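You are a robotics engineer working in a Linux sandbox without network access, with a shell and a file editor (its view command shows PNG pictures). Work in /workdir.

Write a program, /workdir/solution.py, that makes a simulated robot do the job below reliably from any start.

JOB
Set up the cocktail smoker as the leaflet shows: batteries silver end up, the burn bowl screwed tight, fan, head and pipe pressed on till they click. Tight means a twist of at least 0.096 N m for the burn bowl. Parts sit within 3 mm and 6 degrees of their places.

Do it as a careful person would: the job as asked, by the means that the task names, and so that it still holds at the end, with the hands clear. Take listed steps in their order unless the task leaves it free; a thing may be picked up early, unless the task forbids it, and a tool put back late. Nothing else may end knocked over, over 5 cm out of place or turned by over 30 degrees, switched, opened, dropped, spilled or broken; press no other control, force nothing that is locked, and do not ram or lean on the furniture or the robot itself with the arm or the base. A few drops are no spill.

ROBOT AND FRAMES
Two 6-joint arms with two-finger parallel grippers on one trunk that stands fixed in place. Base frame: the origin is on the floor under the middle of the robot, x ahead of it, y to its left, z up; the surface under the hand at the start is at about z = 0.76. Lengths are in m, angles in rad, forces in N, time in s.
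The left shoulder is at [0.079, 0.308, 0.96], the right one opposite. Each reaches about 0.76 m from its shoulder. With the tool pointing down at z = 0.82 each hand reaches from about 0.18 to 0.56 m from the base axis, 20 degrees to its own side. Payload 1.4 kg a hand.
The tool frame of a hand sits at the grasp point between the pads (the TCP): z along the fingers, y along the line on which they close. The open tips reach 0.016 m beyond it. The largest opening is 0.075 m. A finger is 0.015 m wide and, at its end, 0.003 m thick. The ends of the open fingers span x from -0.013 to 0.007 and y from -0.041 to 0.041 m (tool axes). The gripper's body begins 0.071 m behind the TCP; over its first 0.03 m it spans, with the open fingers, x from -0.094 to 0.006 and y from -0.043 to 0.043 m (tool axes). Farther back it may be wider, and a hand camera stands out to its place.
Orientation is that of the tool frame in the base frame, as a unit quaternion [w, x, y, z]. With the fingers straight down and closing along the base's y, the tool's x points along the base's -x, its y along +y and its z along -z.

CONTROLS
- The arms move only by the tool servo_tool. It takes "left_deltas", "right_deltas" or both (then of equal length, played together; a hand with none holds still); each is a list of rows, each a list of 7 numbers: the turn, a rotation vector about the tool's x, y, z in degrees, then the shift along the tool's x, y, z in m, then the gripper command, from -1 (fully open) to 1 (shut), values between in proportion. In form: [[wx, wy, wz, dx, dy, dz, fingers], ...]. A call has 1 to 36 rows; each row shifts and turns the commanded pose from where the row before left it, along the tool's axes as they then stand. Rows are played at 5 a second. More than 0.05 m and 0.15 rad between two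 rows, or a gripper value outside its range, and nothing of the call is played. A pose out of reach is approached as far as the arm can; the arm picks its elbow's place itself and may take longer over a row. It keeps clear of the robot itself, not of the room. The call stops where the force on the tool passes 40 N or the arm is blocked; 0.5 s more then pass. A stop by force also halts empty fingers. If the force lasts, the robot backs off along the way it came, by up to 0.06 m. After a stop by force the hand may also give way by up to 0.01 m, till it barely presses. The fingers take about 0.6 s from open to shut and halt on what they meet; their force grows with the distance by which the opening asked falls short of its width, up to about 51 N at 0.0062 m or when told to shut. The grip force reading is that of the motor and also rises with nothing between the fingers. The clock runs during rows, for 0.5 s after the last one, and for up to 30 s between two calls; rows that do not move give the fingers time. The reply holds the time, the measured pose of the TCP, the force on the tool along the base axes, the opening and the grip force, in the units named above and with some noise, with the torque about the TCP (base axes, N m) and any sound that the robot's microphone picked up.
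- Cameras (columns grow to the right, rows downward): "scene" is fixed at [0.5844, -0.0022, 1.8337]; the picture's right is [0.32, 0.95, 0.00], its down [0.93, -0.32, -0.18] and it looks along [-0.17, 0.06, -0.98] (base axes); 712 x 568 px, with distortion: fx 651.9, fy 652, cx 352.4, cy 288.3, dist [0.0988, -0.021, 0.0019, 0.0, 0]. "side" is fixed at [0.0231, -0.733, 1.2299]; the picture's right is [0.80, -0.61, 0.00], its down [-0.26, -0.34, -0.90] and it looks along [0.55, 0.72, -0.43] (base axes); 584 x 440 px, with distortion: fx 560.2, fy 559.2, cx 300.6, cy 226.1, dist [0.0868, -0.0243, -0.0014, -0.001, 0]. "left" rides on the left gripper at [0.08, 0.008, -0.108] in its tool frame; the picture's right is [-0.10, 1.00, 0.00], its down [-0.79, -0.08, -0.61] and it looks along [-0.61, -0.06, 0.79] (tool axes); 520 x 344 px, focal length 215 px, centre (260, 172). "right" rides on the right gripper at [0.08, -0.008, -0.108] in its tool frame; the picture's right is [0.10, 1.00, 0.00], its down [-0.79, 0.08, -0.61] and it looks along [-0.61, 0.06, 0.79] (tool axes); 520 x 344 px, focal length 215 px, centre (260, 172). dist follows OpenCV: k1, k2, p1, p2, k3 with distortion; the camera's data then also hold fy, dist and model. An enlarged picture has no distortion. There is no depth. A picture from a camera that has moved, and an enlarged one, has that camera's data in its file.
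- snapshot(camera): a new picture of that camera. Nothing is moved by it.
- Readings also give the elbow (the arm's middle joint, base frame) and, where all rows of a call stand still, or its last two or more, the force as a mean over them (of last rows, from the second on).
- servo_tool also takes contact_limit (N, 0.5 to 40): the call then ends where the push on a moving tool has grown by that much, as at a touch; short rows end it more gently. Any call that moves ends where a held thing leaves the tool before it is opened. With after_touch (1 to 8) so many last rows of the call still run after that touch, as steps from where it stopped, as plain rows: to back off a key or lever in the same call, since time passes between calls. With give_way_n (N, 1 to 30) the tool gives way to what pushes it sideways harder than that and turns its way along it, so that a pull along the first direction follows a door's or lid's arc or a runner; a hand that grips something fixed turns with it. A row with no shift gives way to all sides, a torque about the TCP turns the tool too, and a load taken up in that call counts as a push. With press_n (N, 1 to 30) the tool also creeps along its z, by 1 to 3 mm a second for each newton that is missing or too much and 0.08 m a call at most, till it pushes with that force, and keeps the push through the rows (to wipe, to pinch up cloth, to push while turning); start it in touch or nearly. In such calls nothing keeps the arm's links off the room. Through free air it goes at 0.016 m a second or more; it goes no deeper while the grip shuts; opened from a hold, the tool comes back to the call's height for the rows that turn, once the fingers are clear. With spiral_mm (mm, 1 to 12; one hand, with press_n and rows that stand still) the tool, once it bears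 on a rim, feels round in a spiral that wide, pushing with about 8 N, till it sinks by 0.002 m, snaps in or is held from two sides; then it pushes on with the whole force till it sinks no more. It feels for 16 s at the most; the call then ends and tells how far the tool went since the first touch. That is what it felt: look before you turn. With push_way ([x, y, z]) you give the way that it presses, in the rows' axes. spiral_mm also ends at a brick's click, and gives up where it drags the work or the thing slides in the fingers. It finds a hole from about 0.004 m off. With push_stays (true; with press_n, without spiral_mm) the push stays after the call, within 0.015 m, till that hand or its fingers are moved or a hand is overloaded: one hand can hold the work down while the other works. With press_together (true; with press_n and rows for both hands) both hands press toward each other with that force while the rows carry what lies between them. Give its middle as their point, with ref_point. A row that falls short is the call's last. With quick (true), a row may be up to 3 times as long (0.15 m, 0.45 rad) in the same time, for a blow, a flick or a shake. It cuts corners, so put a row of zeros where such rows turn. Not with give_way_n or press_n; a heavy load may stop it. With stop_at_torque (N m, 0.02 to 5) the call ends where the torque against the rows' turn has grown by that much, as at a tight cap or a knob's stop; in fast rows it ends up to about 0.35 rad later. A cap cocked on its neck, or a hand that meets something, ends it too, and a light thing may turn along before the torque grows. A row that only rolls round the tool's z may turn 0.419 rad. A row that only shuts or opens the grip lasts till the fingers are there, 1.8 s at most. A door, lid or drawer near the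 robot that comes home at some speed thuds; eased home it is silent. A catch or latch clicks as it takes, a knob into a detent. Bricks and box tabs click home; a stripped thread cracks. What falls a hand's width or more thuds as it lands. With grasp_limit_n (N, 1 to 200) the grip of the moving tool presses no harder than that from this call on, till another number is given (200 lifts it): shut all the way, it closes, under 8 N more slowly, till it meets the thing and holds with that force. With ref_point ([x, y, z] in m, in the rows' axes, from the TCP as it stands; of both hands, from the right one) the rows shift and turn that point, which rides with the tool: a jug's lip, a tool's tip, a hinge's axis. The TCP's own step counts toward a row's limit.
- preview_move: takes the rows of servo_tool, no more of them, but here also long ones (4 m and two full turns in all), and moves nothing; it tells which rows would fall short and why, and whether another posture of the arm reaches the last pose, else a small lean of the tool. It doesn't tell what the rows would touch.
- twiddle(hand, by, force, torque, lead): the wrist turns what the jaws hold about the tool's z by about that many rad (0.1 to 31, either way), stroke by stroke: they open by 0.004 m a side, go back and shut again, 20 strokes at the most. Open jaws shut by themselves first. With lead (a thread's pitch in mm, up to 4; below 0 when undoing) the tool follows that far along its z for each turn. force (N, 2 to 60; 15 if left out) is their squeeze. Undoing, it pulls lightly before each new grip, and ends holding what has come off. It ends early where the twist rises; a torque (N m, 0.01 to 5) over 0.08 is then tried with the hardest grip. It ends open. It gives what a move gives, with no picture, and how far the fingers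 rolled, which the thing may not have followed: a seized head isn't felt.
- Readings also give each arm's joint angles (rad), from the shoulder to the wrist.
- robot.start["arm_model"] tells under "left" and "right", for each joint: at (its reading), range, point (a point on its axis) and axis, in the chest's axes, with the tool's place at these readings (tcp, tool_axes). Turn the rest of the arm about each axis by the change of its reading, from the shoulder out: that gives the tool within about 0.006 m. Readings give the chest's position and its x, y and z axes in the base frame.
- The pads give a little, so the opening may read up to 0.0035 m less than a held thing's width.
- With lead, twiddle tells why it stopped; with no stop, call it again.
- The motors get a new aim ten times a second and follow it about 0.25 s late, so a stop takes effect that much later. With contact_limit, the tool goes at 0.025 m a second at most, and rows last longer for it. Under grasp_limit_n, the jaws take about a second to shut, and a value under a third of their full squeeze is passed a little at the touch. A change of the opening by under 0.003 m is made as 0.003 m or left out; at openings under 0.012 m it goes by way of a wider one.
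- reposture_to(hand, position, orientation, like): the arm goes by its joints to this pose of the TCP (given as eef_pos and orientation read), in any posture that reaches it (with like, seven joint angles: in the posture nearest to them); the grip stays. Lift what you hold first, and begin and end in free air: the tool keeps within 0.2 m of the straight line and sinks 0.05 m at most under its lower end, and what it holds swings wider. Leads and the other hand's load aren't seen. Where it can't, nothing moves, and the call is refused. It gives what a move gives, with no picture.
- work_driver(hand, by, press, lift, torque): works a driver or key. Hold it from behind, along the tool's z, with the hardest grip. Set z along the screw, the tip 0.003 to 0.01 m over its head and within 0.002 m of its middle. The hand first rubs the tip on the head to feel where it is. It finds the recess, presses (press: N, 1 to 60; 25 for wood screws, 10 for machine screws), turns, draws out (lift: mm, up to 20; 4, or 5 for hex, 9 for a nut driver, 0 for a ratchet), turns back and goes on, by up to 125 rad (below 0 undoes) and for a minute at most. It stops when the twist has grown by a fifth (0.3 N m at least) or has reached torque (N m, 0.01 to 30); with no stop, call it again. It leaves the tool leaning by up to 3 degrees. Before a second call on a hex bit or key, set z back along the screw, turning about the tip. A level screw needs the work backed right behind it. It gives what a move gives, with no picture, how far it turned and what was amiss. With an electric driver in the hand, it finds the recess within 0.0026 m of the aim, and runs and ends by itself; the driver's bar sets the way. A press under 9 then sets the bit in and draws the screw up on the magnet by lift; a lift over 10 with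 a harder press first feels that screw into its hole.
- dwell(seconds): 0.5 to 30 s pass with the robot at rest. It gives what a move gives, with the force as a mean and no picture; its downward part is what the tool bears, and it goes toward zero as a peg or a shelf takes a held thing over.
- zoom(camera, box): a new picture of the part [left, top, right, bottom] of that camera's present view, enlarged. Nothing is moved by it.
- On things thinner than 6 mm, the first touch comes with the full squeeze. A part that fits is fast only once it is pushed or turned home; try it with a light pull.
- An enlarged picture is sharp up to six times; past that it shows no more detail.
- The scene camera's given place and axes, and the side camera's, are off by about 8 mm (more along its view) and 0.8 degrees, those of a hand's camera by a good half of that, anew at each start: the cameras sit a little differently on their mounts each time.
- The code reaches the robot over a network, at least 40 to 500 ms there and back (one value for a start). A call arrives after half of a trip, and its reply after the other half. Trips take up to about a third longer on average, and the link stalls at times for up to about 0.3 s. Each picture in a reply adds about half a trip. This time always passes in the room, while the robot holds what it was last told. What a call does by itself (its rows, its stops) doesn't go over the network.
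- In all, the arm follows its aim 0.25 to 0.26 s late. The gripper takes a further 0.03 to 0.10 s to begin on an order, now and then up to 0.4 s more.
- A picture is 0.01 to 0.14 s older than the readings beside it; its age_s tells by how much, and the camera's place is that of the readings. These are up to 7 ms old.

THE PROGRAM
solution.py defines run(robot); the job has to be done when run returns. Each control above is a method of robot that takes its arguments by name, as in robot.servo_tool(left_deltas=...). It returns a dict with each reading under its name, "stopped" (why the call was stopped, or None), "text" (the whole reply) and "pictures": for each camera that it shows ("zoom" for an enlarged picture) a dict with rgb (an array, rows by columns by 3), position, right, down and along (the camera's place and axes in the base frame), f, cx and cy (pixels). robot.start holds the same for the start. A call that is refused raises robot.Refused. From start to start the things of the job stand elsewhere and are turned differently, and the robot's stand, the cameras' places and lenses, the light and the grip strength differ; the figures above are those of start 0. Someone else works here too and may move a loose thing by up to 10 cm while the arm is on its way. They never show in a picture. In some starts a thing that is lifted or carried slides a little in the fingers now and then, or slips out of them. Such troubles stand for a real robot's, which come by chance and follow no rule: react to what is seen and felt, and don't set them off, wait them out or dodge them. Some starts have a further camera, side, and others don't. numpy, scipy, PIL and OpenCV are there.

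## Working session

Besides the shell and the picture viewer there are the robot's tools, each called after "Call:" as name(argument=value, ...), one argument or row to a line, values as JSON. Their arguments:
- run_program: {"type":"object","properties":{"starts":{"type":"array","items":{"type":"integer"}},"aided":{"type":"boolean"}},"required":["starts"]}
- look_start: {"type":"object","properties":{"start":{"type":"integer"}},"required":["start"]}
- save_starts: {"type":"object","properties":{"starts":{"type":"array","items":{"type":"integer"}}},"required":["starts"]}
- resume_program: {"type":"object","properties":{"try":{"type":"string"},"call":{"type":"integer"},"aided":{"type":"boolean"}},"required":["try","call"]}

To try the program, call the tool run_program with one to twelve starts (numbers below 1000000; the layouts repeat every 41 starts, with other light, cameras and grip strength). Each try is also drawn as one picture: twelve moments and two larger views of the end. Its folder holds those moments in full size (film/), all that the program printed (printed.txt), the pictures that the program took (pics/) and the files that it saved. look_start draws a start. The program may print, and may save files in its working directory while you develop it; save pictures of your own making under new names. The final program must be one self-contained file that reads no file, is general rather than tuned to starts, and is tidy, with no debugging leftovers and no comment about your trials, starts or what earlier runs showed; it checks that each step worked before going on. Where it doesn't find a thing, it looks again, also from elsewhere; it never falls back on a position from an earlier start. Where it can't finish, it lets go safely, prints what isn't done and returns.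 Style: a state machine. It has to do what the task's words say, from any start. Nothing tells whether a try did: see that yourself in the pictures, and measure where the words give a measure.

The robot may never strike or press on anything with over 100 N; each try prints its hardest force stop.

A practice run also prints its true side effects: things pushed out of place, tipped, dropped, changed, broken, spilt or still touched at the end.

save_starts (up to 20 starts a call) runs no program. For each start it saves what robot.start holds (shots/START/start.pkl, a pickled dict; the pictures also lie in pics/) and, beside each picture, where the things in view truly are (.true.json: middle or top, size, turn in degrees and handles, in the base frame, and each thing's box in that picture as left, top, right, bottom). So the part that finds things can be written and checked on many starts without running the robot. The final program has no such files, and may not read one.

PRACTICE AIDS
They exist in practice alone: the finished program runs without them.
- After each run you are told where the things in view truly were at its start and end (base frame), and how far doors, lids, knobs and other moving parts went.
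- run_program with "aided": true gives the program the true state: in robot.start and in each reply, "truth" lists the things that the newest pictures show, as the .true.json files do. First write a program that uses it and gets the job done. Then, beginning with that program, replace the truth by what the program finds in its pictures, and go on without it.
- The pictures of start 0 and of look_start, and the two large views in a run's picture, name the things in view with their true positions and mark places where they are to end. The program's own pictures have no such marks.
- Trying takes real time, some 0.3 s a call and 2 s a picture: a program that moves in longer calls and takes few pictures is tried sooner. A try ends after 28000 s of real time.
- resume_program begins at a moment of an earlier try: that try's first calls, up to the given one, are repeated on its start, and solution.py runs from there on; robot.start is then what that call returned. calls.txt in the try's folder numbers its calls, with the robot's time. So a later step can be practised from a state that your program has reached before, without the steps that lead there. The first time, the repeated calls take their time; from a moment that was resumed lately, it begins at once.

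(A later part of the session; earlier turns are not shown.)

```bash
cd /workdir && cat src/job.py
```

```text
# ---------------------------------------------------------------- the job

TWIST = 0.16    # N m at which the bowl counts as tight, with room over the 0.096 that is asked for
HARDEST = 34    # N, short of the force that stops the arm


class State(Enum):
    CHOOSE = auto()
    FIND = auto()
    CALIBRATE = auto()
    APPROACH = auto()
    GRASP = auto()
    HAND_OVER = auto()
    CARRY = auto()
    ALIGN = auto()
    INSERT = auto()
    PRESS = auto()
    THREAD = auto()
    SCREW = auto()
    TIGHTEN = auto()
    RECENTRE = auto()
    RELEASE = auto()
    CHECK = auto()
    POKE = auto()
    LOST = auto()
    BACK_OFF = auto()
    PUT_DOWN = auto()
    GIVE_UP = auto()
    FINISH = auto()
    DONE = auto()


class Job:
    """The state machine. Each state is the method of its name, which returns the next state."""

    def __init__(self, robot):
        self.link = Link(robot)
        self.arms = {hand: Arm(self.link, hand) for hand in SIDE}
        self.room = Room(self.arms)
        self.sight = Sight(self.link, self.room)
        self.places = self.room.places
        self.todo, self.untouched = list(PARTS), {"board", *PARTS}
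        self.arm, self.plan, self.arc, self.twists, self.calibrated = self.arms["right"], Plan(), (0, 0), 0, False
        self.visits, self.failed, self.misses = Counter(), [], []

    def run(self, state=State.CHOOSE):
        while state is not State.DONE:
            self.visits[state] += 1
            if self.visits[state] > (40 if state in (State.SCREW, State.CHOOSE) else 12):
                state = State.GIVE_UP
            elif self.arm.load and self.arm.width < self.part.width / 2 and state is not State.FINISH:
                state = State.LOST
            try:
                state = getattr(self, state.name.lower())()
            except Slipped:
                state = State.LOST
            except (Blocked, self.link.robot.Refused):
                state = State.BACK_OFF

    # ------------------------------------------------------------ what is known of the part in hand

    @property
    def name(self):
        return self.todo[0]

    @property
    def part(self):
        return PARTS[self.name]

    @property
    def shape(self):
        return SHAPES[self.name]

    @property
    def other(self):
        return next(arm for arm in self.arms.values() if arm is not self.arm)

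    @property
    def goal(self):
        return self.places[self.part.base] @ shift(*self.part.seat)

    @property
    def held(self):
        return self.arm.tool @ self.arm.hold

    @property
    def height(self):
        """How far the held part is over its seat, in millimetres."""
        return (self.held[2, 3] - self.goal[2, 3]) / MM

    @property
    def clicked(self):
        return self.link.heard.rfind("snap") > self.link.heard.rfind("pop")

    @property
    def missing(self):
        return [name for name in SEARCHES if name in ("board", *self.todo) and name not in (*self.places, self.arm.load)]

    def layouts(self, name):
        """The ways in which a thing may stand or lie, each with the poses of all that goes with it."""
        if name not in self.untouched:
            return [{name: rest} for rest in (UPRIGHT, *TUMBLED.get(name, ()))]
        for holder, seats in HOLDERS.items():
            if name in seats:
                return [{holder: UPRIGHT, **{rider: at for rider, at in seats.items() if rider in self.untouched}}]
        return [{name: UPRIGHT}]

    def relocate(self, change):
        """Corrects the place of the part, and of all that goes with it."""
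        self.places.update({name: change @ self.places[name] for name in self.layouts(self.name)[0]})

    def set_board(self, B):
        """Takes the board, with all that is on it, to stand at B."""
        self.places["board"] = pose(rz(yaw_of(B)), [*B[:2, 3], TABLE])
        self.places.setdefault("leaflet", self.places["board"])
        for name, part in PARTS.items():
            if name not in self.todo:
                self.places[name] = self.places[part.base] @ shift(*part.seat) @ shift(0, 0, -part.fall)

    def follow_board(self):
        """Takes the board's place from the working hand's camera, else from the other. Tells whether either sees it."""
        for arm in (self.arm, self.other):
            if self.sight.board_for(arm) is not None:
                self.set_board(self.sight.board_for(arm))
                return True
        return False

    def tool_for(self, P):
        """Tool pose that puts the held part at P; a round part may be turned in any way."""
        if not self.part.keyed:
            R = self.plan.put[:3, :3] @ self.arm.hold[:3, :3]
            P = pose(R if self.name == "ice" else rot(np.cross(R[:, 2], P[:3, 2])) @ R, P[:3, 3])
        return P @ inv(self.arm.hold)

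    def rise(self, T, P):
        """How far the tool at T has to draw back for its tips to pass over the part at P."""
        return apply(P, self.shape.points)[:, 2].max() - apply(T, TIP)[2] + 0.012

    def pivoted(self, *degrees):
        """The held part's pose, and its poses had it turned between the pads by each of these angles either way."""
        tool, axes = self.arm.tool, [self.arm.tool[:3, 1]] + [self.held[:3, 0]] * (self.name == "pipe")
        return [self.held] + [turned(self.held, rot(axis * way * angle), apply(tool, PAD))
                              for angle, way, axis in product(np.radians(degrees), (1, -1), axes)]

    def showing(self, T, P):
        """How much of the part at P the working hand's camera would see from the tool pose T."""
        view = self.sight.prospect(self.arm, T, (hand_shape(round(self.arm.opening)), T))
        return view.share(self.shape, P) if self.arm.slack(ik(self.arm.hand, T)) > 0.05 else 0

    def sighted(self, arm, guesses, reach, slack):
        """Where this hand's camera has the part, or None."""
        view = self.sight.look(arm, apply(guesses[0], self.shape.points), reach)
        lies = self.name in self.places and not upright(guesses[0])
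        fit = self.sight.locate([view.matte() if lies and self.name == "pipe" else view], self.name, guesses, reach, slack, lies)
        return fit.pose if fit.support > 0.45 else None

    def measure(self, *searches):
        """Where both hands' cameras have the part with respect to the board, or None.

        Each search is a list of guesses and a reach; they are made in turn until one fits well.
        """
        P, least = None, 0.42
        for guesses, reach in searches:
            fit = self.sight.locate(self.sight.views_of(self.name, guesses[0], reach), self.name, guesses, reach, 2)
            if fit.support > least:
                P, least = fit.pose, fit.support + 0.06
            if fit.support > 0.57:
                break
        return P

    def offset(self):
        """Where the held part's foot is, in millimetres from its seat."""
        P = self.measure(([self.held], 0.004))
        return (inv(self.goal) @ (self.held if P is None else P))[:3, 3] / MM

    # ------------------------------------------------------------ moves that several states make

    def close_on(self, arm, T, P, deeper=0.0):
        """Brings the open fingers to the tool pose T and shuts them on the part at P. Tells whether they hold it.

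        They go on by deeper, unless they meet the table first.
        """
        arm.glide(backed(T, 0.004), 0.3)
        arm.settle(backed(T, 0.004), PAD, 1.5 * MM)
        arm.glide(backed(T, -deeper), 0.1)
        if gap(arm.tool, T)[0] > 0.0045 + deeper:
            return False
        arm.hold = inv(arm.tool) @ P
        arm.grip(0, self.part.squeeze)
        if -4 < arm.width - self.part.width < 2:
            return True
        arm.grip(self.part.width + 14)
        return False

    def let_go(self, P, by):
        """Opens the fingers by so many millimetres and draws them up off the part, which stays at P."""
        arm, self.places[self.name] = self.arm, P
        arm.unload()
        arm.grip(self.part.width + by)
        if arm.width < arm.opening - 1.5:
            arm.grip(arm.width - 3)
        arm.glide(backed(arm.tool, self.rise(arm.tool, P)), 0.25)

    def bear_down(self, T, point, most):
        """Presses ever harder with a point of the tool, over the pose T, until the part is home."""
        arm, force, way = self.arm, 0, self.goal[:3, :3] @ [self.part.slant, 0, -1]

        def lean(forces):
            return arm.lean(moved(T, (arm.tool[2, 3] - T[2, 3]) * UP), point, np.outer(forces, way))

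        while force < most and lean(np.minimum(force + np.array([1, 2, 3, 4, 4, 4]), most)):
            force = min(force + 4, most)
            x, y, z = (arm.tool - T)[:3, 3] / MM
            home = self.clicked and "pop" not in self.link.heard if self.part.clicks else force > 4 and z < -0.1 * force
            if home or np.hypot(x, y) > 12:
                break
        lean(np.linspace(0.8 * force, 0, int(force) // 4 + 2))
        arm.glide(moved(T, (arm.tool[2, 3] - T[2, 3] + 0.002) * UP), 0.1)

    def round_bowl(self, start, end, height=0.5):
        """Joint angles that swing the hand round the bowl's axis from one angle to another."""
        T, angles = self.tool_for(self.goal @ shift(0, 0, height)), np.linspace(start, end, int(abs(end - start) / 0.08) + 2)
        return [ik(self.arm.hand, turned(T, rz(angle), self.goal[:3, 3])) for angle in angles]

    def regrip(self, angle, squeeze):
        """Opens the fingers, swings them round the bowl and shuts them again. Tells whether they hold it."""
        arm = self.arm
        arm.grip(self.part.width + 10)
        path = self.round_bowl(yaw_of(arm.tool @ inv(self.tool_for(self.goal))), angle)
        if gap(arm.tool, fk(arm.hand, path[0]))[0] > 0.008:
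            return False
        arm.follow([arm.joints, *path], 1.3)
        arm.grip(0, squeeze)
        return abs(arm.width - self.part.width) < 2.5

    # ------------------------------------------------------------ states

    def choose(self):
        if not self.todo:
            return State.FINISH
        if "board" in self.missing or self.calibrated and self.name in self.missing:
            return State.FIND
        if not self.calibrated:
            return State.CALIBRATE
        if self.arm.load and self.plan.put is None:
            return State.PUT_DOWN
        if self.arm.load:
            return State.CARRY if self.plan.taker in (None, self.arm) else State.HAND_OVER
        return State.APPROACH

    def find(self):
        """Looks for all that is missing, from one place after another."""
        shunned = [p for p, q in combinations(self.misses, 2) if np.linalg.norm(p - q) < 0.02]
        for view in self.sight.overviews(self.arm):
            for name in self.missing:
                if name in self.missing:
                    found = self.sight.survey(view, self.layouts(name), shunned)
                    self.places.update(found)
                    if "board" in found:
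                        self.set_board(found["board"])
            if not self.missing or not self.calibrated and "board" in self.places:
                return State.CHOOSE
        hopeless = {"board", self.name} & set(self.missing) and not self.misses
        self.misses = []
        return State.GIVE_UP if hopeless else State.CHOOSE

    def calibrate(self):
        for arm in self.arms.values():
            if not self.sight.calibrate(arm):
                self.places.clear()
                return State.CHOOSE
            self.room.park(arm)
        self.calibrated = True
        return State.FIND if self.missing else State.CHOOSE

    def approach(self):
        """Plans the grips, and finds the part exactly on the way down to it."""
        self.plan = Planner(self.room, self.name, self.goal, self.failed).best()
        P, pick = self.places[self.name], self.plan.pick
        if self.plan.cost == np.inf:
            return State.LOST
        self.arm = arm = self.plan.arm
        if gap(self.other.tool, pick)[0] < 0.25:
            self.room.park(self.other)
        arm.opening, turns = min(self.part.width + 18, OPEN), self.part.keyed or abs(P[2, 2]) < 0.7
        starts = [backed(pick, self.rise(pick, P) + up) for up in (0.025, 0.055, 0.085, 0.115)]
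        self.room.travel(arm, max(starts, key=lambda T: min(self.showing(T, P), 0.6)))
        for reach in (0.02, 0.005):
            middle = apply(P, self.shape.middle)
            swapped = P @ pose(rz(np.pi)) if self.part.keyed else turned(P, rz(np.pi), middle)
            guesses = [P, swapped] if turns and reach > 0.01 else [P]
            seen = self.sighted(arm, guesses, reach, 0.7 if self.name in self.untouched else 4)
            if seen is None:
                self.failed.append(pick)
                return State.LOST
            if gap(seen, swapped)[1] < 1:
                self.relocate(swapped @ inv(P))
                return State.APPROACH
            yaw, slide = yaw_of(seen @ inv(P)), apply(seen, self.shape.middle) - middle
            change = moved(turned(UPRIGHT, rz(yaw * turns), middle), slide)
            self.relocate(change)
            self.places[self.name] = P = moved(turned(P, rz(yaw), middle), slide)
            pick = change @ pick
            if reach > 0.01:
                arm.glide(backed(pick, self.rise(pick, P)), 0.5)
            if self.showing(arm.tool, P) < 0.45:
                break
        self.plan = self.plan._replace(pick=pick)
        return State.GRASP

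    def grasp(self):
        arm, P = self.arm, self.places[self.name]
        self.untouched.discard(self.name)
        if not self.close_on(arm, self.plan.pick, P, 0 if upright(P) else 0.004):
            self.failed.append(self.plan.pick)
            arm.glide(backed(arm.tool, self.rise(arm.tool, P)), 0.3)
            return State.APPROACH
        arm.load, arm.bare = self.name, arm.sag
        del self.places[self.name]
        T = moved(arm.tool, 0.03 * UP)
        arm.glide(T, 0.25)
        arm.weigh(T)
        return State.CHOOSE

    def hand_over(self):
        """Holds the part out, and has the other hand find it and take it."""
        giver, taker, G, again = self.arm, self.plan.taker, self.plan.grip, self.visits[State.HAND_OVER] % 2 == 0
        self.room.park(taker)
        self.room.travel(giver, self.plan.meeting @ inv(giver.hold))
        taker.opening, guesses = self.part.width + 14, self.pivoted(*(7, 16, 28, 40)[:4 if again else 2])
        for reach, back in ((0.035, 45) if again else (0.02, 60), (0.006, 30)):
            self.room.travel(taker, guesses[0] @ G @ shift(0, 0, -back), 0.015)
            guesses = [self.sighted(taker, guesses, reach, 3)]
            if guesses[0] is None:
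                return State.PUT_DOWN if again else State.HAND_OVER
        P = guesses[0]
        giver.hold = inv(giver.tool) @ P
        if not self.close_on(taker, P @ G, P):
            taker.glide(taker.tool @ shift(0, 0, -40), 0.3)
            return State.HAND_OVER
        giver.unload()
        self.arm, taker.load, taker.bare = taker, self.name, taker.sag
        giver.grip(self.part.width + 14)
        giver.glide(giver.tool @ shift(0, 0, -50), 0.3)
        return State.CARRY

    def carry(self):
        """Puts the free hand where its camera sees the part's place from the side, and brings the part over it."""
        watcher, part = self.other, self.part
        tools = [self.tool_for(self.goal @ shift(0, 0, height)) for height in (part.sink + part.over, part.sink / 2)]
        T = self.sight.post(watcher, self.arm, tools, 0.15 if self.visits[State.CARRY] == 1 else -1)
        if T is None:
            self.room.park(watcher)
        elif gap(watcher.tool, T)[0] > 0.001 or watcher.opening < OPEN:
            watcher.opening = OPEN
            self.room.travel(watcher, T)
        self.room.travel(self.arm, tools[0])
        self.sight.boards.clear()
        return State.ALIGN

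    def align(self):
        """Measures the held part against the board, and corrects until it hangs just over its entry."""
        arm, was = self.arm, self.places["board"]
        if not self.follow_board():
            del self.places["board"]
            return State.FIND
        if gap(was, self.places["board"])[0] > 0.02:
            return State.CARRY
        entry = self.goal @ shift(0, 0, self.part.sink + 7)
        for turn in range(5):
            P = self.measure(*[([self.held], 0.005), (self.pivoted(7), 0.01), (self.pivoted(16, 28), 0.02)][turn == 0:])
            if P is None:
                return State.CARRY if self.visits[State.CARRY] % 2 else State.PUT_DOWN
            arm.hold = inv(arm.tool) @ P
            T = self.tool_for(entry)
            if arm.slack(ik(arm.hand, T)) < 0.05:
                return State.PUT_DOWN
            near = np.linalg.norm((P - entry)[:2, 3]) < (0.25 + 0.14 * self.part.play + 0.2 * turn) * MM
            if turn and near and gap(arm.tool, T)[1] < 0.01 * self.part.play:
                break
            if gap(arm.tool, T)[0] > 0.005:
                arm.glide(T, 0.3)
            if not arm.settle(T, arm.hold[:3, 3], 0.8 * MM):
                arm.glide(moved(T, 0.012 * UP), 0.3)
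        return State.INSERT

    def insert(self):
        """Lowers the part until it bears lightly, and lifts it again if it has met the entry's edge."""
        arm, part = self.arm, self.part
        arm.lower((self.height - max(part.sink - 6.5, 0)) * MM, 0.012, 0 if part.fall else 2)
        self.sight.boards.clear()
        if self.name == "bowl":
            return State.THREAD
        deep = part.sink > 10
        if part.sink and self.height > max(part.sink - (5 if deep else 2.5), 3):
            x, y, z = self.offset()
            if z > part.sink - 3 if deep else z > part.sink - 2 and np.hypot(x, y) > 0.4 * self.visits[State.INSERT]:
                arm.glide(moved(arm.tool, 0.012 * UP), 0.2)
                return State.ALIGN
        if part.sink > 6.5:
            arm.glide(self.tool_for(self.goal), 0.12)
        return State.PRESS if part.push else State.RELEASE

    def press(self):
        """Presses the held part home. The pipe, which fingertips would slide off, is set anew if it hasn't clicked."""
        self.bear_down(self.tool_for(self.goal), PAD, self.part.push)
        if self.name == "pipe" and not self.clicked and self.visits[State.PRESS] < 3:
            self.arm.glide(self.tool_for(self.goal @ shift(0, 0, self.part.sink + 12)), 0.12)
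            return State.ALIGN
        return State.RELEASE

    def thread(self):
        """Turns the bowl, bearing down lightly, so that its thread catches."""
        arm, gauge = self.arm, self.room.gauge(self.arm, self.part.width + 10)

        def free(angle):
            q = self.round_bowl(angle, angle)[0]
            return arm.slack(q) > 0.12 and gauge(fk(arm.hand, q)) > 0.003

        self.arc = [[0.2 * way, *takewhile(free, way * np.arange(0.3, 0.95, 0.1))][-1] for way in (1, -1)]
        arm.follow([arm.joints, *self.round_bowl(-0.1, self.arc[1], 5)], 0.6, force=2)
        if self.offset()[2] > 6.5:
            arm.follow(self.round_bowl(self.arc[1], 0, 8), 0.8)
            arm.glide(moved(arm.tool, 0.012 * UP), 0.2)
            return State.ALIGN
        self.places[self.name] = self.goal
        arm.unload()
        return State.SCREW

    def screw(self):
        """One long stroke, with a grip so light that it slips before the thread can strip."""
        if not self.regrip(self.arc[0], 18):
            return State.RECENTRE
        return State.SCREW if self.arm.follow(self.round_bowl(*self.arc), 1.1, stop_at_torque=0.1) else State.TIGHTEN

    def tighten(self):
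        """One short, firmer stroke. The bowl is tight once three in a row have met the twist."""
        angle = min(self.arc[0], 0.3)
        if not self.regrip(angle, 26):
            return State.RECENTRE
        self.arm.follow(self.round_bowl(angle, angle - 0.5), 0.8, stop_at_torque=TWIST)
        self.twists = self.twists + 1 if "torque" in (self.link.readings["stopped"] or "") else 0
        return (State.SCREW, State.TIGHTEN, State.TIGHTEN, State.RELEASE)[self.twists]

    def recentre(self):
        """Lifts the open fingers off the bowl and sets them round it anew."""
        arm, self.twists = self.arm, 0
        arm.grip(self.part.width + 18)
        arm.glide(moved(arm.tool, 0.025 * UP), 0.3)
        arm.glide(moved(self.tool_for(self.goal), 0.03 * UP), 0.6)
        self.follow_board()
        arm.glide(self.tool_for(self.goal), 0.3)
        return State.SCREW

    def release(self):
        self.let_go(self.goal, 4 if self.part.fall else 8)
        return State.CHECK

    def check(self):
        """Measures the part in its place. If it stands proud it is pressed again; if it is askew it is set anew."""
        part = self.part
        self.arm.grip(OPEN)
        self.sight.boards.clear()
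        seat = self.goal @ shift(0, 0, -part.fall)
        P = self.measure(([seat], 0.008))
        if P is None:
            askew = [seat @ shift(0, 0, part.sink) @ pose(rot(0.3 * axis)) for axis in (0 * UP, *circle(1, 6)[0])]
            P = seat if self.clicked else self.measure((askew, 0.02))
        if P is None:
            return State.LOST
        x, y, z = (inv(seat) @ P)[:3, 3] / MM
        askew = np.hypot(x, y) > part.play or P[2, 2] < np.cos(0.09) and self.name != "ice"
        if self.name == "bowl":
            if z > part.play:
                return State.RECENTRE
        elif not self.clicked and (askew or z > (part.sink + 0.5 if part.crown else part.play)):
            self.places[self.name] = P
            return State.APPROACH
        elif part.crown and (z > part.play or part.clicks and not self.clicked and self.visits[State.POKE] < 3):
            return State.POKE
        self.places[self.todo.pop(0)] = seat
        self.visits, self.failed, self.misses, self.link.heard = Counter(), [], [], ""
        return State.CHOOSE

    def poke(self):
        """Presses the part home with the tips of the shut fingers."""
        arm, part = self.arm, self.part
        self.follow_board()
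        self.places[self.name] = self.goal
        crown = apply(self.goal, np.array(part.crown) * MM)
        tilts = np.radians(np.arange(10, 56, 5))
        tools = np.array([pose(tool_axes(bearing(arm.hand, crown), tilt), crown) @ pose(p=-TIP) for tilt in tilts])
        T = tools[(strain(arm, tools, 0.02) + 5 * tilts).argmin()]
        arm.opening = 0.0
        self.room.travel(arm, moved(T, 0.03 * UP), 0.01)
        arm.glide(moved(T, 0.01 * UP), 0.3)
        arm.settle(moved(T, 0.01 * UP), TIP, MM)
        arm.lower(0.008, 0.012, 2)
        self.bear_down(T, TIP, HARDEST if part.push > 10 else 10)
        arm.glide(moved(arm.tool, 0.03 * UP), 0.3)
        return State.CHECK

    def lost(self):
        """The part isn't where it was thought to be, or has left the fingers."""
        arm, layout = self.arm, self.layouts(self.name)[0]
        if arm.load:
            arm.unload()
            arm.glide(moved(arm.tool, 0.03 * UP), 0.5)
        if self.name in self.places:
            self.misses.append(apply(self.places[self.name], self.shape.middle))
        if len(self.misses) > 1:
            self.untouched.discard(self.name)
        for name in layout if self.name in self.untouched else [self.name]:
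            self.places.pop(name, None)
        return State.FIND

    def back_off(self):
        """An arm was stopped on its way, so the things on the table are looked for anew, and other grips are tried."""
        for arm in self.arms.values():
            arm.glide(moved(arm.tool, 0.03 * UP + 0.03 * unit(shoulder(arm.hand) - arm.tool[:3, 3])), 0.4)
        if self.arm.load and self.visits[State.BACK_OFF] % 2 == 0:
            return State.PUT_DOWN
        if self.plan.arm:
            self.failed.append(self.plan.pick)
        for name in self.untouched & set(self.todo):
            for member in self.layouts(name)[0]:
                self.places.pop(member, None)
        return State.FIND

    def put_down(self):
        """Sets the held part on a free spot of the table, from where it can be gripped afresh."""
        self.room.park(self.other)
        arm, bodies, width = self.arm, self.room.bodies(self.arm).values(), round(self.part.width + 10)
        rests = [UPRIGHT] * (self.name != "pipe") + TUMBLED.get(self.name, [])
        radius = np.linalg.norm(self.shape.box[1, :2])
        spots, rim = corners(np.arange(0.36 + radius, 0.6, 0.03), np.arange(-0.36, 0.37, 0.04), [TABLE]), circle(radius, 12)[0]
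        rooms = [min(self.room.clearance(np.vstack([rim, rim / 2]) + spot + 0.008 * UP, bodies), 0.045)
                 - 0.05 * np.linalg.norm(spot - arm.tool[:3, 3]) for spot in spots]
        spots = spots[np.argsort(rooms)[::-self.visits[State.PUT_DOWN]][:8]]
        places = np.array([pose(rz(yaw), spot) @ rest for spot, yaw, rest in product(spots, HEADINGS, rests)])
        drops = np.maximum(0.006 - headroom(hand_skin(width), places @ inv(arm.hold)), 0)
        tools = moved(places @ inv(arm.hold), drops[:, None] * UP)
        costs = strain(arm, tools, 0.03, self.room.gauge(arm, width)) + 300 * drops - 5 * places[:, 2, 2]
        best = costs.argmin()
        if costs[best] == np.inf:
            raise Blocked
        self.room.travel(arm, moved(tools[best], 0.02 * UP))
        arm.lower(arm.tool[2, 3] - tools[best, 2, 3], 0.02, 2)
        self.let_go(places[best], 10)
        return State.CHOOSE

    def give_up(self):
        if self.arm.load:
            with suppress(Slipped, Blocked, self.link.robot.Refused):
                self.put_down()
        return State.FINISH

    def finish(self):
        for arm in (self.arm, self.other):
            with suppress(Slipped, Blocked, self.link.robot.Refused):
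                if not arm.load and arm.opening == 0:
                    arm.grip(arm.width + 10)
                    arm.glide(backed(arm.tool, 0.03), 0.3)
                self.room.park(arm)
        print("Not done: " + ", ".join(self.todo) if self.todo else "The smoker is set up.")
        return State.DONE


def run(robot):
    Job(robot).run()
```

```bash
cd /workdir && cat src/plan.py src/room.py src/kin.py
```

```text
# ---------------------------------------------------------------- grips

@dataclass(frozen=True)
class Part:
    """How a part is held and where it goes; lengths in millimetres, forces in newtons."""
    base: str           # what it goes on
    seat: tuple         # where its foot is let go, in the axes of the base
    sink: float         # how far it goes down once it has met the base
    width: float        # between the pads
    tips: float         # height of the fingertips over its foot
    push: float = 0     # the most that it is pressed with while it is held
    slant: float = 0    # how much of that push goes along its x as well, so that it doesn't tip
    crown: tuple = ()   # where the fingertips can press on it
    clicks: bool = False
    keyed: bool = False
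    axis: float = 0     # where it is gripped along its x
    spare: float = 0    # how far from its foot it is picked up if it has tumbled
    squeeze: float = 35
    over: float = 22    # how high over the entry it is carried in
    fall: float = 0     # how far it sinks once it is let go
    play: float = 2.5   # how far aside it may end


PARTS = {
    "first battery": Part("board", (CELL_X, CELL_Y, 43.7), 32.7, 14.2, 36, 28, crown=(0, 0, 50), spare=14),
    "second battery": Part("board", (CELL_X, -CELL_Y, 43.7), 32.7, 14.2, 36, 28, crown=(0, 0, 50), spare=14),
    "fan": Part("board", (MOTOR_X, 0, 82), 9.5, 32, 2, 28, crown=(0, 0, 13.8), clicks=True, spare=6, squeeze=45),
    "head": Part("board", (UNIT_X, 0, UNIT_TOP), 6, 18, 31.5, 24, crown=(-2, 0, LID), clicks=True, keyed=True,
                 axis=SOCKET_X, squeeze=60),
    "bowl": Part("head", (STUD_X, 0, LID), 8.8, 26.9, 12, spare=17),
    "pellet": Part("bowl", (0, 0, 12), 14, 15.1, 18, 4, crown=(0, 0, 29.7), spare=9, squeeze=20),
    "glass": Part("board", (RING_X, 0, DECK), 6.5, 57, 42, squeeze=20),
    "ice": Part("glass", (0, 0, 48.5), 0, 40, 11, squeeze=15, over=28, fall=38, play=8),
    "dome": Part("board", (RING_X, 0, DECK), 6.5, 24, 113.5, squeeze=45, over=75),
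    "pipe": Part("head", (SOCKET_X - LEG_X, 0, LID), 15.5, 9.9, 0, 32, 0.3, (41, 0, BAR_Z + 5), clicks=True, keyed=True,
                 squeeze=60),
}
Plan = namedtuple("Plan", "cost arm pick put taker meeting grip", defaults=(np.inf, *[None] * 6))
HEADINGS = np.radians(np.arange(0, 360, 10))


def side_grip(point, heading, tilt):
    """Tool pose with a pad on each side of the upright through a point, the fingertips reaching down to it."""
    R = tool_axes(heading, tilt)
    return pose(R, point + (8 * np.cos(tilt) + 8.5 * np.sin(tilt)) * MM * UP - R @ PAD)


def bar_grip(along, lean, heading, tilt):
    """Tool pose, in the pipe's axes, across its bar: tilted along it and leaning about it."""
    return pose(rx(lean) @ tool_axes(heading, tilt), np.array([along, 0, BAR_Z]) * MM) @ shift(3, 0, -5)


def fitting_grips(name):
    """Rows of grips, in the part's axes, that can put it in place, and what each row costs.

    The grips of one row differ only by a turn of a round part about its axis.
    """
    part = PARTS[name]
    if name == "pipe":
        specs = corners((-30, 0, 30), np.radians(np.arange(-100, 101, 10)), (0, np.pi), np.radians(np.arange(-30, 46, 15)))
        costs = 4 * np.abs(specs[:, 1]) + 6 * np.abs(specs[:, 3]) + (30 - specs[:, 0]) / 6
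        return np.array([[bar_grip(*spec)] for spec in specs]), costs
    tilts, point = np.radians(np.arange(0, 66, 5)), np.array([part.axis, 0, part.tips]) * MM
    grips = np.array([[side_grip(point, heading, tilt) for heading in HEADINGS] for tilt in tilts])
    return (grips.reshape(-1, 1, 4, 4), np.repeat(5 * tilts, len(HEADINGS))) if part.keyed else (grips, 5 * tilts)


def rescue_grips(name, P):
    """Grips, in the part's axes, that take it up from the tumbled pose P, and what each costs."""
    spots, specs = [((0, 0, PARTS[name].spare), P[:3, 2])], []
    if name == "pipe":
        spots = [((x, 0, BAR_Z), P[:3, 0]) for x in (-33, 0, 33)] + [((x, 0, 46), P[:3, 2]) for x in (LEG_X, -LEG_X)]
    for spot, axis in spots:
        point = apply(P, np.array(spot) * MM)
        point[2] = max(point[2] - 0.009, apply(P, SHAPES[name].points)[:, 2].min() + MM)
        headings = HEADINGS if abs(axis[2]) > 0.7 else np.arctan2(axis[1], axis[0]) + np.array([0, np.pi])
        specs += product([point], headings, np.radians(np.arange(-20, 51, 5)))
    return inv(P) @ np.array([side_grip(*spec) for spec in specs]), np.array([3 * abs(spec[2]) for spec in specs])


def backed(T, by):
    """The tool pose drawn back upward, the pads staying in their planes."""
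    return moved(T, by * unit(UP - T[2, 1] * T[:3, 1]))


def strain(arm, tools, lift=0.0, gauge=None):
    """How ill each of the tool poses suits the arm, given that it has to come down to them from lift above."""
    q = ik(arm.hand, tools)
    slack, above = arm.slack(q), arm.slack(ik(arm.hand, moved(tools, lift * UP)))
    cost = 12 * np.maximum(0.5 - slack, 0) + 12 * np.maximum(0.3 - above, 0)
    cost += 0.3 * q[..., 5] ** 2 + 2 * (q[..., 4] - np.pi / 2) ** 2
    cost[np.minimum(slack, above) < 0.08] = np.inf
    if gauge:
        room = np.array([min(gauge(backed(T, by)) for by in (0, 0.015)) for T in tools[cost < np.inf]])
        cramped = np.maximum(0.008 - room, 0) / 0.003 + (room < 0.001) * (15 - room / MM)
        cost[cost < np.inf] += np.where(room > -0.01, cramped, np.inf)
    return cost


class Planner:
    """Chooses the arms and the grips that take a part from where it is to its goal."""

    def __init__(self, room, name, goal, failed):
        self.room, self.name, self.part, self.failed = room, name, PARTS[name], failed
        self.place, (self.grips, self.costs) = room.places[name], fitting_grips(name)
        self.puts = {}
        for arm in room.arms.values():
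            gauge = room.gauge(arm, self.part.width + 5, [*SIDE, name, *["glass"] * (name == "ice")])
            costs = strain(arm, goal @ self.grips, (self.part.sink + self.part.over) * MM, gauge)
            if name == "pipe":
                rolled = [turned(goal, rot(goal[:3, 0] * a), apply(goal, BAR_Z * MM * UP)) for a in (-0.12, 0.12)]
                costs = (costs + np.minimum(np.max([strain(arm, P @ self.grips, 0.02) for P in rolled], 0), 20)) / 2
                costs[self.grips[..., 0, 3] < 0.02] = np.inf
            self.puts[arm] = self.costs + costs.min(1), goal @ self.grips[range(len(costs)), costs.argmin(1)]

    def picking(self, arm, grips):
        """What it costs to pick the part up by each grip; those like one that has failed cost more."""
        tools = self.place @ grips
        costs = strain(arm, tools, 0.05, self.room.gauge(arm, min(self.part.width + 14, OPEN), SIDE))
        for T in self.failed:
            costs += 3 * (np.abs((tools - T) * [1, 1, 1, 10]).max((-2, -1)) < 0.3)
        return costs

    def direct(self, arm):
        picks, (puts, tools) = self.picking(arm, self.grips), self.puts[arm]
        row = (picks.min(1) + puts).argmin()
        return Plan(picks[row].min() + puts[row], arm, self.place @ self.grips[row, picks[row].argmin()], tools[row])

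    def lifts(self, arm):
        """The grips by which this arm might pick the part up without having to put it in place, and their costs."""
        grips, costs = (self.grips[:, 0], self.costs / 8) if upright(self.place) else rescue_grips(self.name, self.place)
        return grips, costs + self.picking(arm, grips)

    def shifted(self, arm):
        """The part is only picked up, to be put down where it can be gripped better."""
        grips, costs = self.lifts(arm)
        return Plan(costs.min() + 40, arm, self.place @ grips[costs.argmin()])

    def relayed(self, giver, taker):
        """One hand picks the part up and passes it to the other, which turns it farther than one wrist can."""
        (firsts, picks), (puts, tools) = self.lifts(giver), self.puts[taker]
        chosen = [k for k in picks.argsort()[:60] if picks[k] < picks.min() + 15]
        rows = [(row, G) for row in puts.argsort() if puts[row] < puts.min() + 20 for G in self.grips[row, ::3]][:60]
        if not chosen or not rows:
            return Plan()
        turns = np.radians(corners(range(0, 360, 15), range(0, 121, 30), range(0, 360, 30)))
        middle = pose(p=-SHAPES[self.name].middle)
        meetings = np.array([pose(rz(a) @ ry(b) @ rz(c), [0.33, 0, 0.96]) @ middle for a, b, c in turns])
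        gives = np.array([picks[k] + strain(giver, meetings @ firsts[k]) + turns[:, 1] for k in chosen])
        takes = np.array([puts[row] + strain(taker, meetings @ G, 0.02) for row, G in rows])
        totals = np.array([(give + takes).min(1) for give in gives])
        best, width = Plan(), round(self.part.width + 14)
        for a, b in zip(*np.unravel_index(totals.argsort(None), totals.shape)):
            if totals[a, b] >= best.cost:
                break
            first, (row, second) = firsts[chosen[a]], rows[b]
            room = min(self.room.clearance(apply(one, hand_skin(width)), [(hand_shape(width), other)])
                       for one, other in permutations((first, second)))
            cost = totals[a, b] + max(0.02 - room, 0) / 0.003
            if room > 0.004 and cost < best.cost:
                best = Plan(cost, giver, self.place @ first, tools[row], taker, meetings[(gives[a] + takes[b]).argmin()], second)
        return best

    def best(self):
        arms = self.room.arms.values()
        plans = [self.direct(arm) for arm in arms] if upright(self.place) else []
        if not plans or self.name == "pipe":
            plans += [self.relayed(*pair) for pair in permutations(arms)] + [self.shifted(arm) for arm in arms]
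        return min(plans, key=lambda plan: plan.cost)


# ---------------------------------------------------------------- keeping clear

FAR = 0.06
DETOURS = ((0, 0, 0), (0.04, 0, 0), (0.08, 0, 0), (0.08, 0.05, 0), (0.02, 0, 0.08), (0.12, 0.03, 0), (0.12, 0.09, 0),
           (0.08, 0.03, 0.1), (0.17, 0.07, 0), (0.22, 0.12, 0))    # up, toward the shoulder, to the arm's own side


def skin(block, step):
    """Points over the faces of a block that is given by its eight corners."""
    block = block.reshape(2, 2, 2, 3)
    sizes = [np.linalg.norm(np.diff(block, axis=k), axis=-1).max() for k in range(3)]
    grid = np.array(list(product(*[np.linspace(0, 1, int(size / step) + 2) for size in sizes])))
    grid = grid[((grid == 0) | (grid == 1)).any(1)]
    return np.einsum("ni,nj,nk,ijkd->nd", *np.stack([1 - grid, grid], -1).transpose(1, 0, 2), block)


@lru_cache(None)
def hand_skin(width):
    return np.vstack([skin(block, np.clip(4 - block[:, 2].max() / 6, 4, 14)) for block in hand_blocks(width)]) * MM


def headroom(points, tools):
    """How far the points of a hand are from coming too near the table, at a tool pose or at each of several."""
    return (tools[..., 2, :3] @ points.T + tools[..., 2, 3:] - TABLE + np.clip(points[:, 2], -0.01, 0.012)).min(-1)


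class Room:
    """Where the things stand, and ways for the hands among them."""

    def __init__(self, arms):
        self.arms, self.places = arms, {}

    def standing(self):
        return {name: (SHAPES[name], T) for name, T in {"fixtures": UPRIGHT, **self.places}.items()}

    def bodies(self, but=None):
        """Shapes and poses of the standing things, and of the hands and their loads save for the arm but."""
        found = self.standing()
        for arm in self.arms.values():
            if arm is not but:
                found[arm.hand] = hand_shape(round(max(arm.width, 0))), arm.tool
                if arm.load:
                    found[arm.load] = SHAPES[arm.load], arm.tool @ arm.hold
        return found

    def ground(self, point):
        """Height of what lies under a point: one of the wooden plates, or the table."""
        for name, top in (("board", DECK), ("rack", RACK_TOP), ("stand", RACK_TOP)):
            if name in self.places and (np.abs(apply(inv(self.places[name]), point)[:2]) < SHAPES[name].box[1, :2]).all():
                return TABLE + top * MM
        return TABLE

    @staticmethod
    def clearance(points, bodies):
        least = FAR
        for shape, T in bodies:
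            least = shape.distance(apply(inv(T), points), least)
        return least

    def gauge(self, arm, width, ignore=()):
        """A function that tells how near this hand, at a tool pose, comes to anything; its tips may touch the table."""
        bodies, points = [body for name, body in self.bodies(arm).items() if name not in ignore], hand_skin(round(width))
        return lambda T: min(self.clearance(apply(T, points), bodies), headroom(points, T))

    def route(self, arm, goal, margin):
        """Joint angles from here to goal: the shortest way that keeps the margin, else the clearest."""
        points = hand_skin(round(max(arm.width, 0) if arm.load else arm.opening))
        if arm.load:
            points = np.vstack([points, apply(arm.hold, SHAPES[arm.load].points)])
        bodies = list(self.bodies(arm).values())

        def room_at(T):
            return min(self.clearance(apply(T, points), bodies), apply(T, points)[:, 2].min() - TABLE)

        def waypoint(q, lift, back, aside):
            T = fk(arm.hand, q)
            inward = unit((shoulder(arm.hand) - T[:3, 3]) * [1, 1, 0]) * min(back, max(T[0, 3] - 0.3, 0))
            T = moved(T, inward + [0, aside * SIDE[arm.hand], max(min(end[2, 3] for end in ends) + lift - T[2, 3], 0)])
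            return np.clip(ik(arm.hand, T), np.minimum(Q_MIN + arm.offsets + [0.1, 0.1, 0.5, 0.1, 0.1, 0.1], q),
                           np.maximum(Q_MAX + arm.offsets - 0.08, q))

        ends = [fk(arm.hand, q) for q in (arm.joints, goal)]
        tight = [(T, room_at(T) - 0.002) for T in ends]
        routes = []
        for detour in DETOURS:
            stops = [arm.joints, waypoint(arm.joints, *detour), waypoint(goal, *detour), goal]
            path = np.vstack([np.linspace(a, b, int(np.abs(b - a).max() / 0.04) + 2) for a, b in zip(stops, stops[1:])])
            spare = min(room_at(T) - min(margin, *(room + 0.2 * gap(T, end)[0] for end, room in tight))
                        for T in (fk(arm.hand, q) for q in path))
            if spare >= 0:
                return path
            routes.append((spare - 0.03 * sum(detour), path))
        return max(routes, key=lambda route: route[0])[1]

    def travel(self, arm, T, margin=0.03):
        if not arm.follow(self.route(arm, ik(arm.hand, T), margin), 0.8 if arm.load else 1.2):
            raise Blocked
        arm.anchor()

    def hover(self, arm, x, y, z, tilt):
        """Takes the hand to a place in the air on its own side, facing away from its shoulder."""
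        spot = np.array([x, y * SIDE[arm.hand], z])
        T = pose(tool_axes(bearing(arm.hand, spot), tilt), spot)
        if gap(arm.tool, T)[0] > 0.02:
            self.travel(arm, T, 0.04)

    def park(self, arm):
        self.hover(arm, 0.2, 0.44, 1.08, 0.55)


# ---------------------------------------------------------------- kinematics

FLIP = np.diag([-1.0, 1.0, -1.0])
UPPER, FORE, FORE_BEND = 0.264, np.hypot(0.245, 0.06), np.arctan2(0.06, 0.245)
WRIST, HAND = 0.074, np.array([0.044, 0.0, 0.1663])
Q_MIN = np.array([-2.583, -1.536, FORE_BEND, -1.536, 0.035, -2.059])
Q_MAX = np.array([3.019, 2.059, 3.054, 1.536, 3.107, 2.059])


def shoulder(hand):
    return np.array([0.06, 0.3 * SIDE[hand], 0.96])


def bearing(hand, point):
    d = point - shoulder(hand)
    return np.arctan2(d[1], d[0])


def chain(hand, q):
    """Tool pose, and the point and axis of each joint, at joint angles q."""
    s = SIDE[hand]
    R1 = rz(-s * q[0])
    p2 = shoulder(hand) + R1 @ [0.02, 0, 0]
    R2 = R1 @ ry(q[1])
    p3 = p2 + R2 @ [0, 0, UPPER]
    R3 = R2 @ ry(q[2] - np.pi / 2)
    p4 = p3 + R3 @ [0.245, 0, 0.06]
    R4 = R3 @ ry(q[3] - np.pi / 2)
    p5 = p4 + R4 @ [0, 0, -WRIST]
    R5 = R4 @ rx(s * (q[4] - np.pi / 2))
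    R = R5 @ rz(s * q[5]) @ FLIP
    points = np.array([shoulder(hand), p2, p3, p4, p5, p5])
    axes = np.array([-s * UP, R1[:, 1], R1[:, 1], R1[:, 1], s * R4[:, 0], s * R5[:, 2]])
    return pose(R, p5 + R @ HAND), points, axes


def fk(hand, q):
    return chain(hand, q)[0]


def jacobian(hand, q):
    T, points, axes = chain(hand, q)
    return np.vstack([np.cross(axes, T[:3, 3] - points).T, axes.T])


def ik(hand, T):
    """Elbow-up joint angles for a tool pose, or for an array of them; out of reach the elbow is left straight."""
    s, R = SIDE[hand], T[..., :3, :3]
    x, y, z = (T[..., :3, 3] - R @ HAND - shoulder(hand)).T
    swing, M = np.arctan2(y, x), (R @ FLIP).T
    ahead, aside = np.cos(swing) * M[:, 0] + np.sin(swing) * M[:, 1], np.cos(swing) * M[:, 1] - np.sin(swing) * M[:, 0]
    pitch, roll = np.arctan2(ahead[2], M[2, 2]), np.arctan2(aside[0], aside[1])
    lean = -np.arcsin(np.clip(aside[2], -1, 1))
    r, z = np.hypot(x, y) - 0.02 + WRIST * np.sin(pitch), z + WRIST * np.cos(pitch)
    bend = np.arccos(np.clip((r * r + z * z - UPPER ** 2 - FORE ** 2) / (2 * UPPER * FORE), -1, 1))
    q2 = np.arctan2(r, z) - np.arctan2(FORE * np.sin(bend), UPPER + FORE * np.cos(bend))
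    q3 = bend + FORE_BEND
    return np.array([-s * swing, q2, q3, pitch + np.pi - q2 - q3, np.pi / 2 + s * lean, s * roll]).T


def tool_axes(heading, tilt):
    """Fingers down, leaning forward by tilt in the direction heading, closing level across it."""
    return rz(heading) @ ry(-tilt) @ FLIP
```

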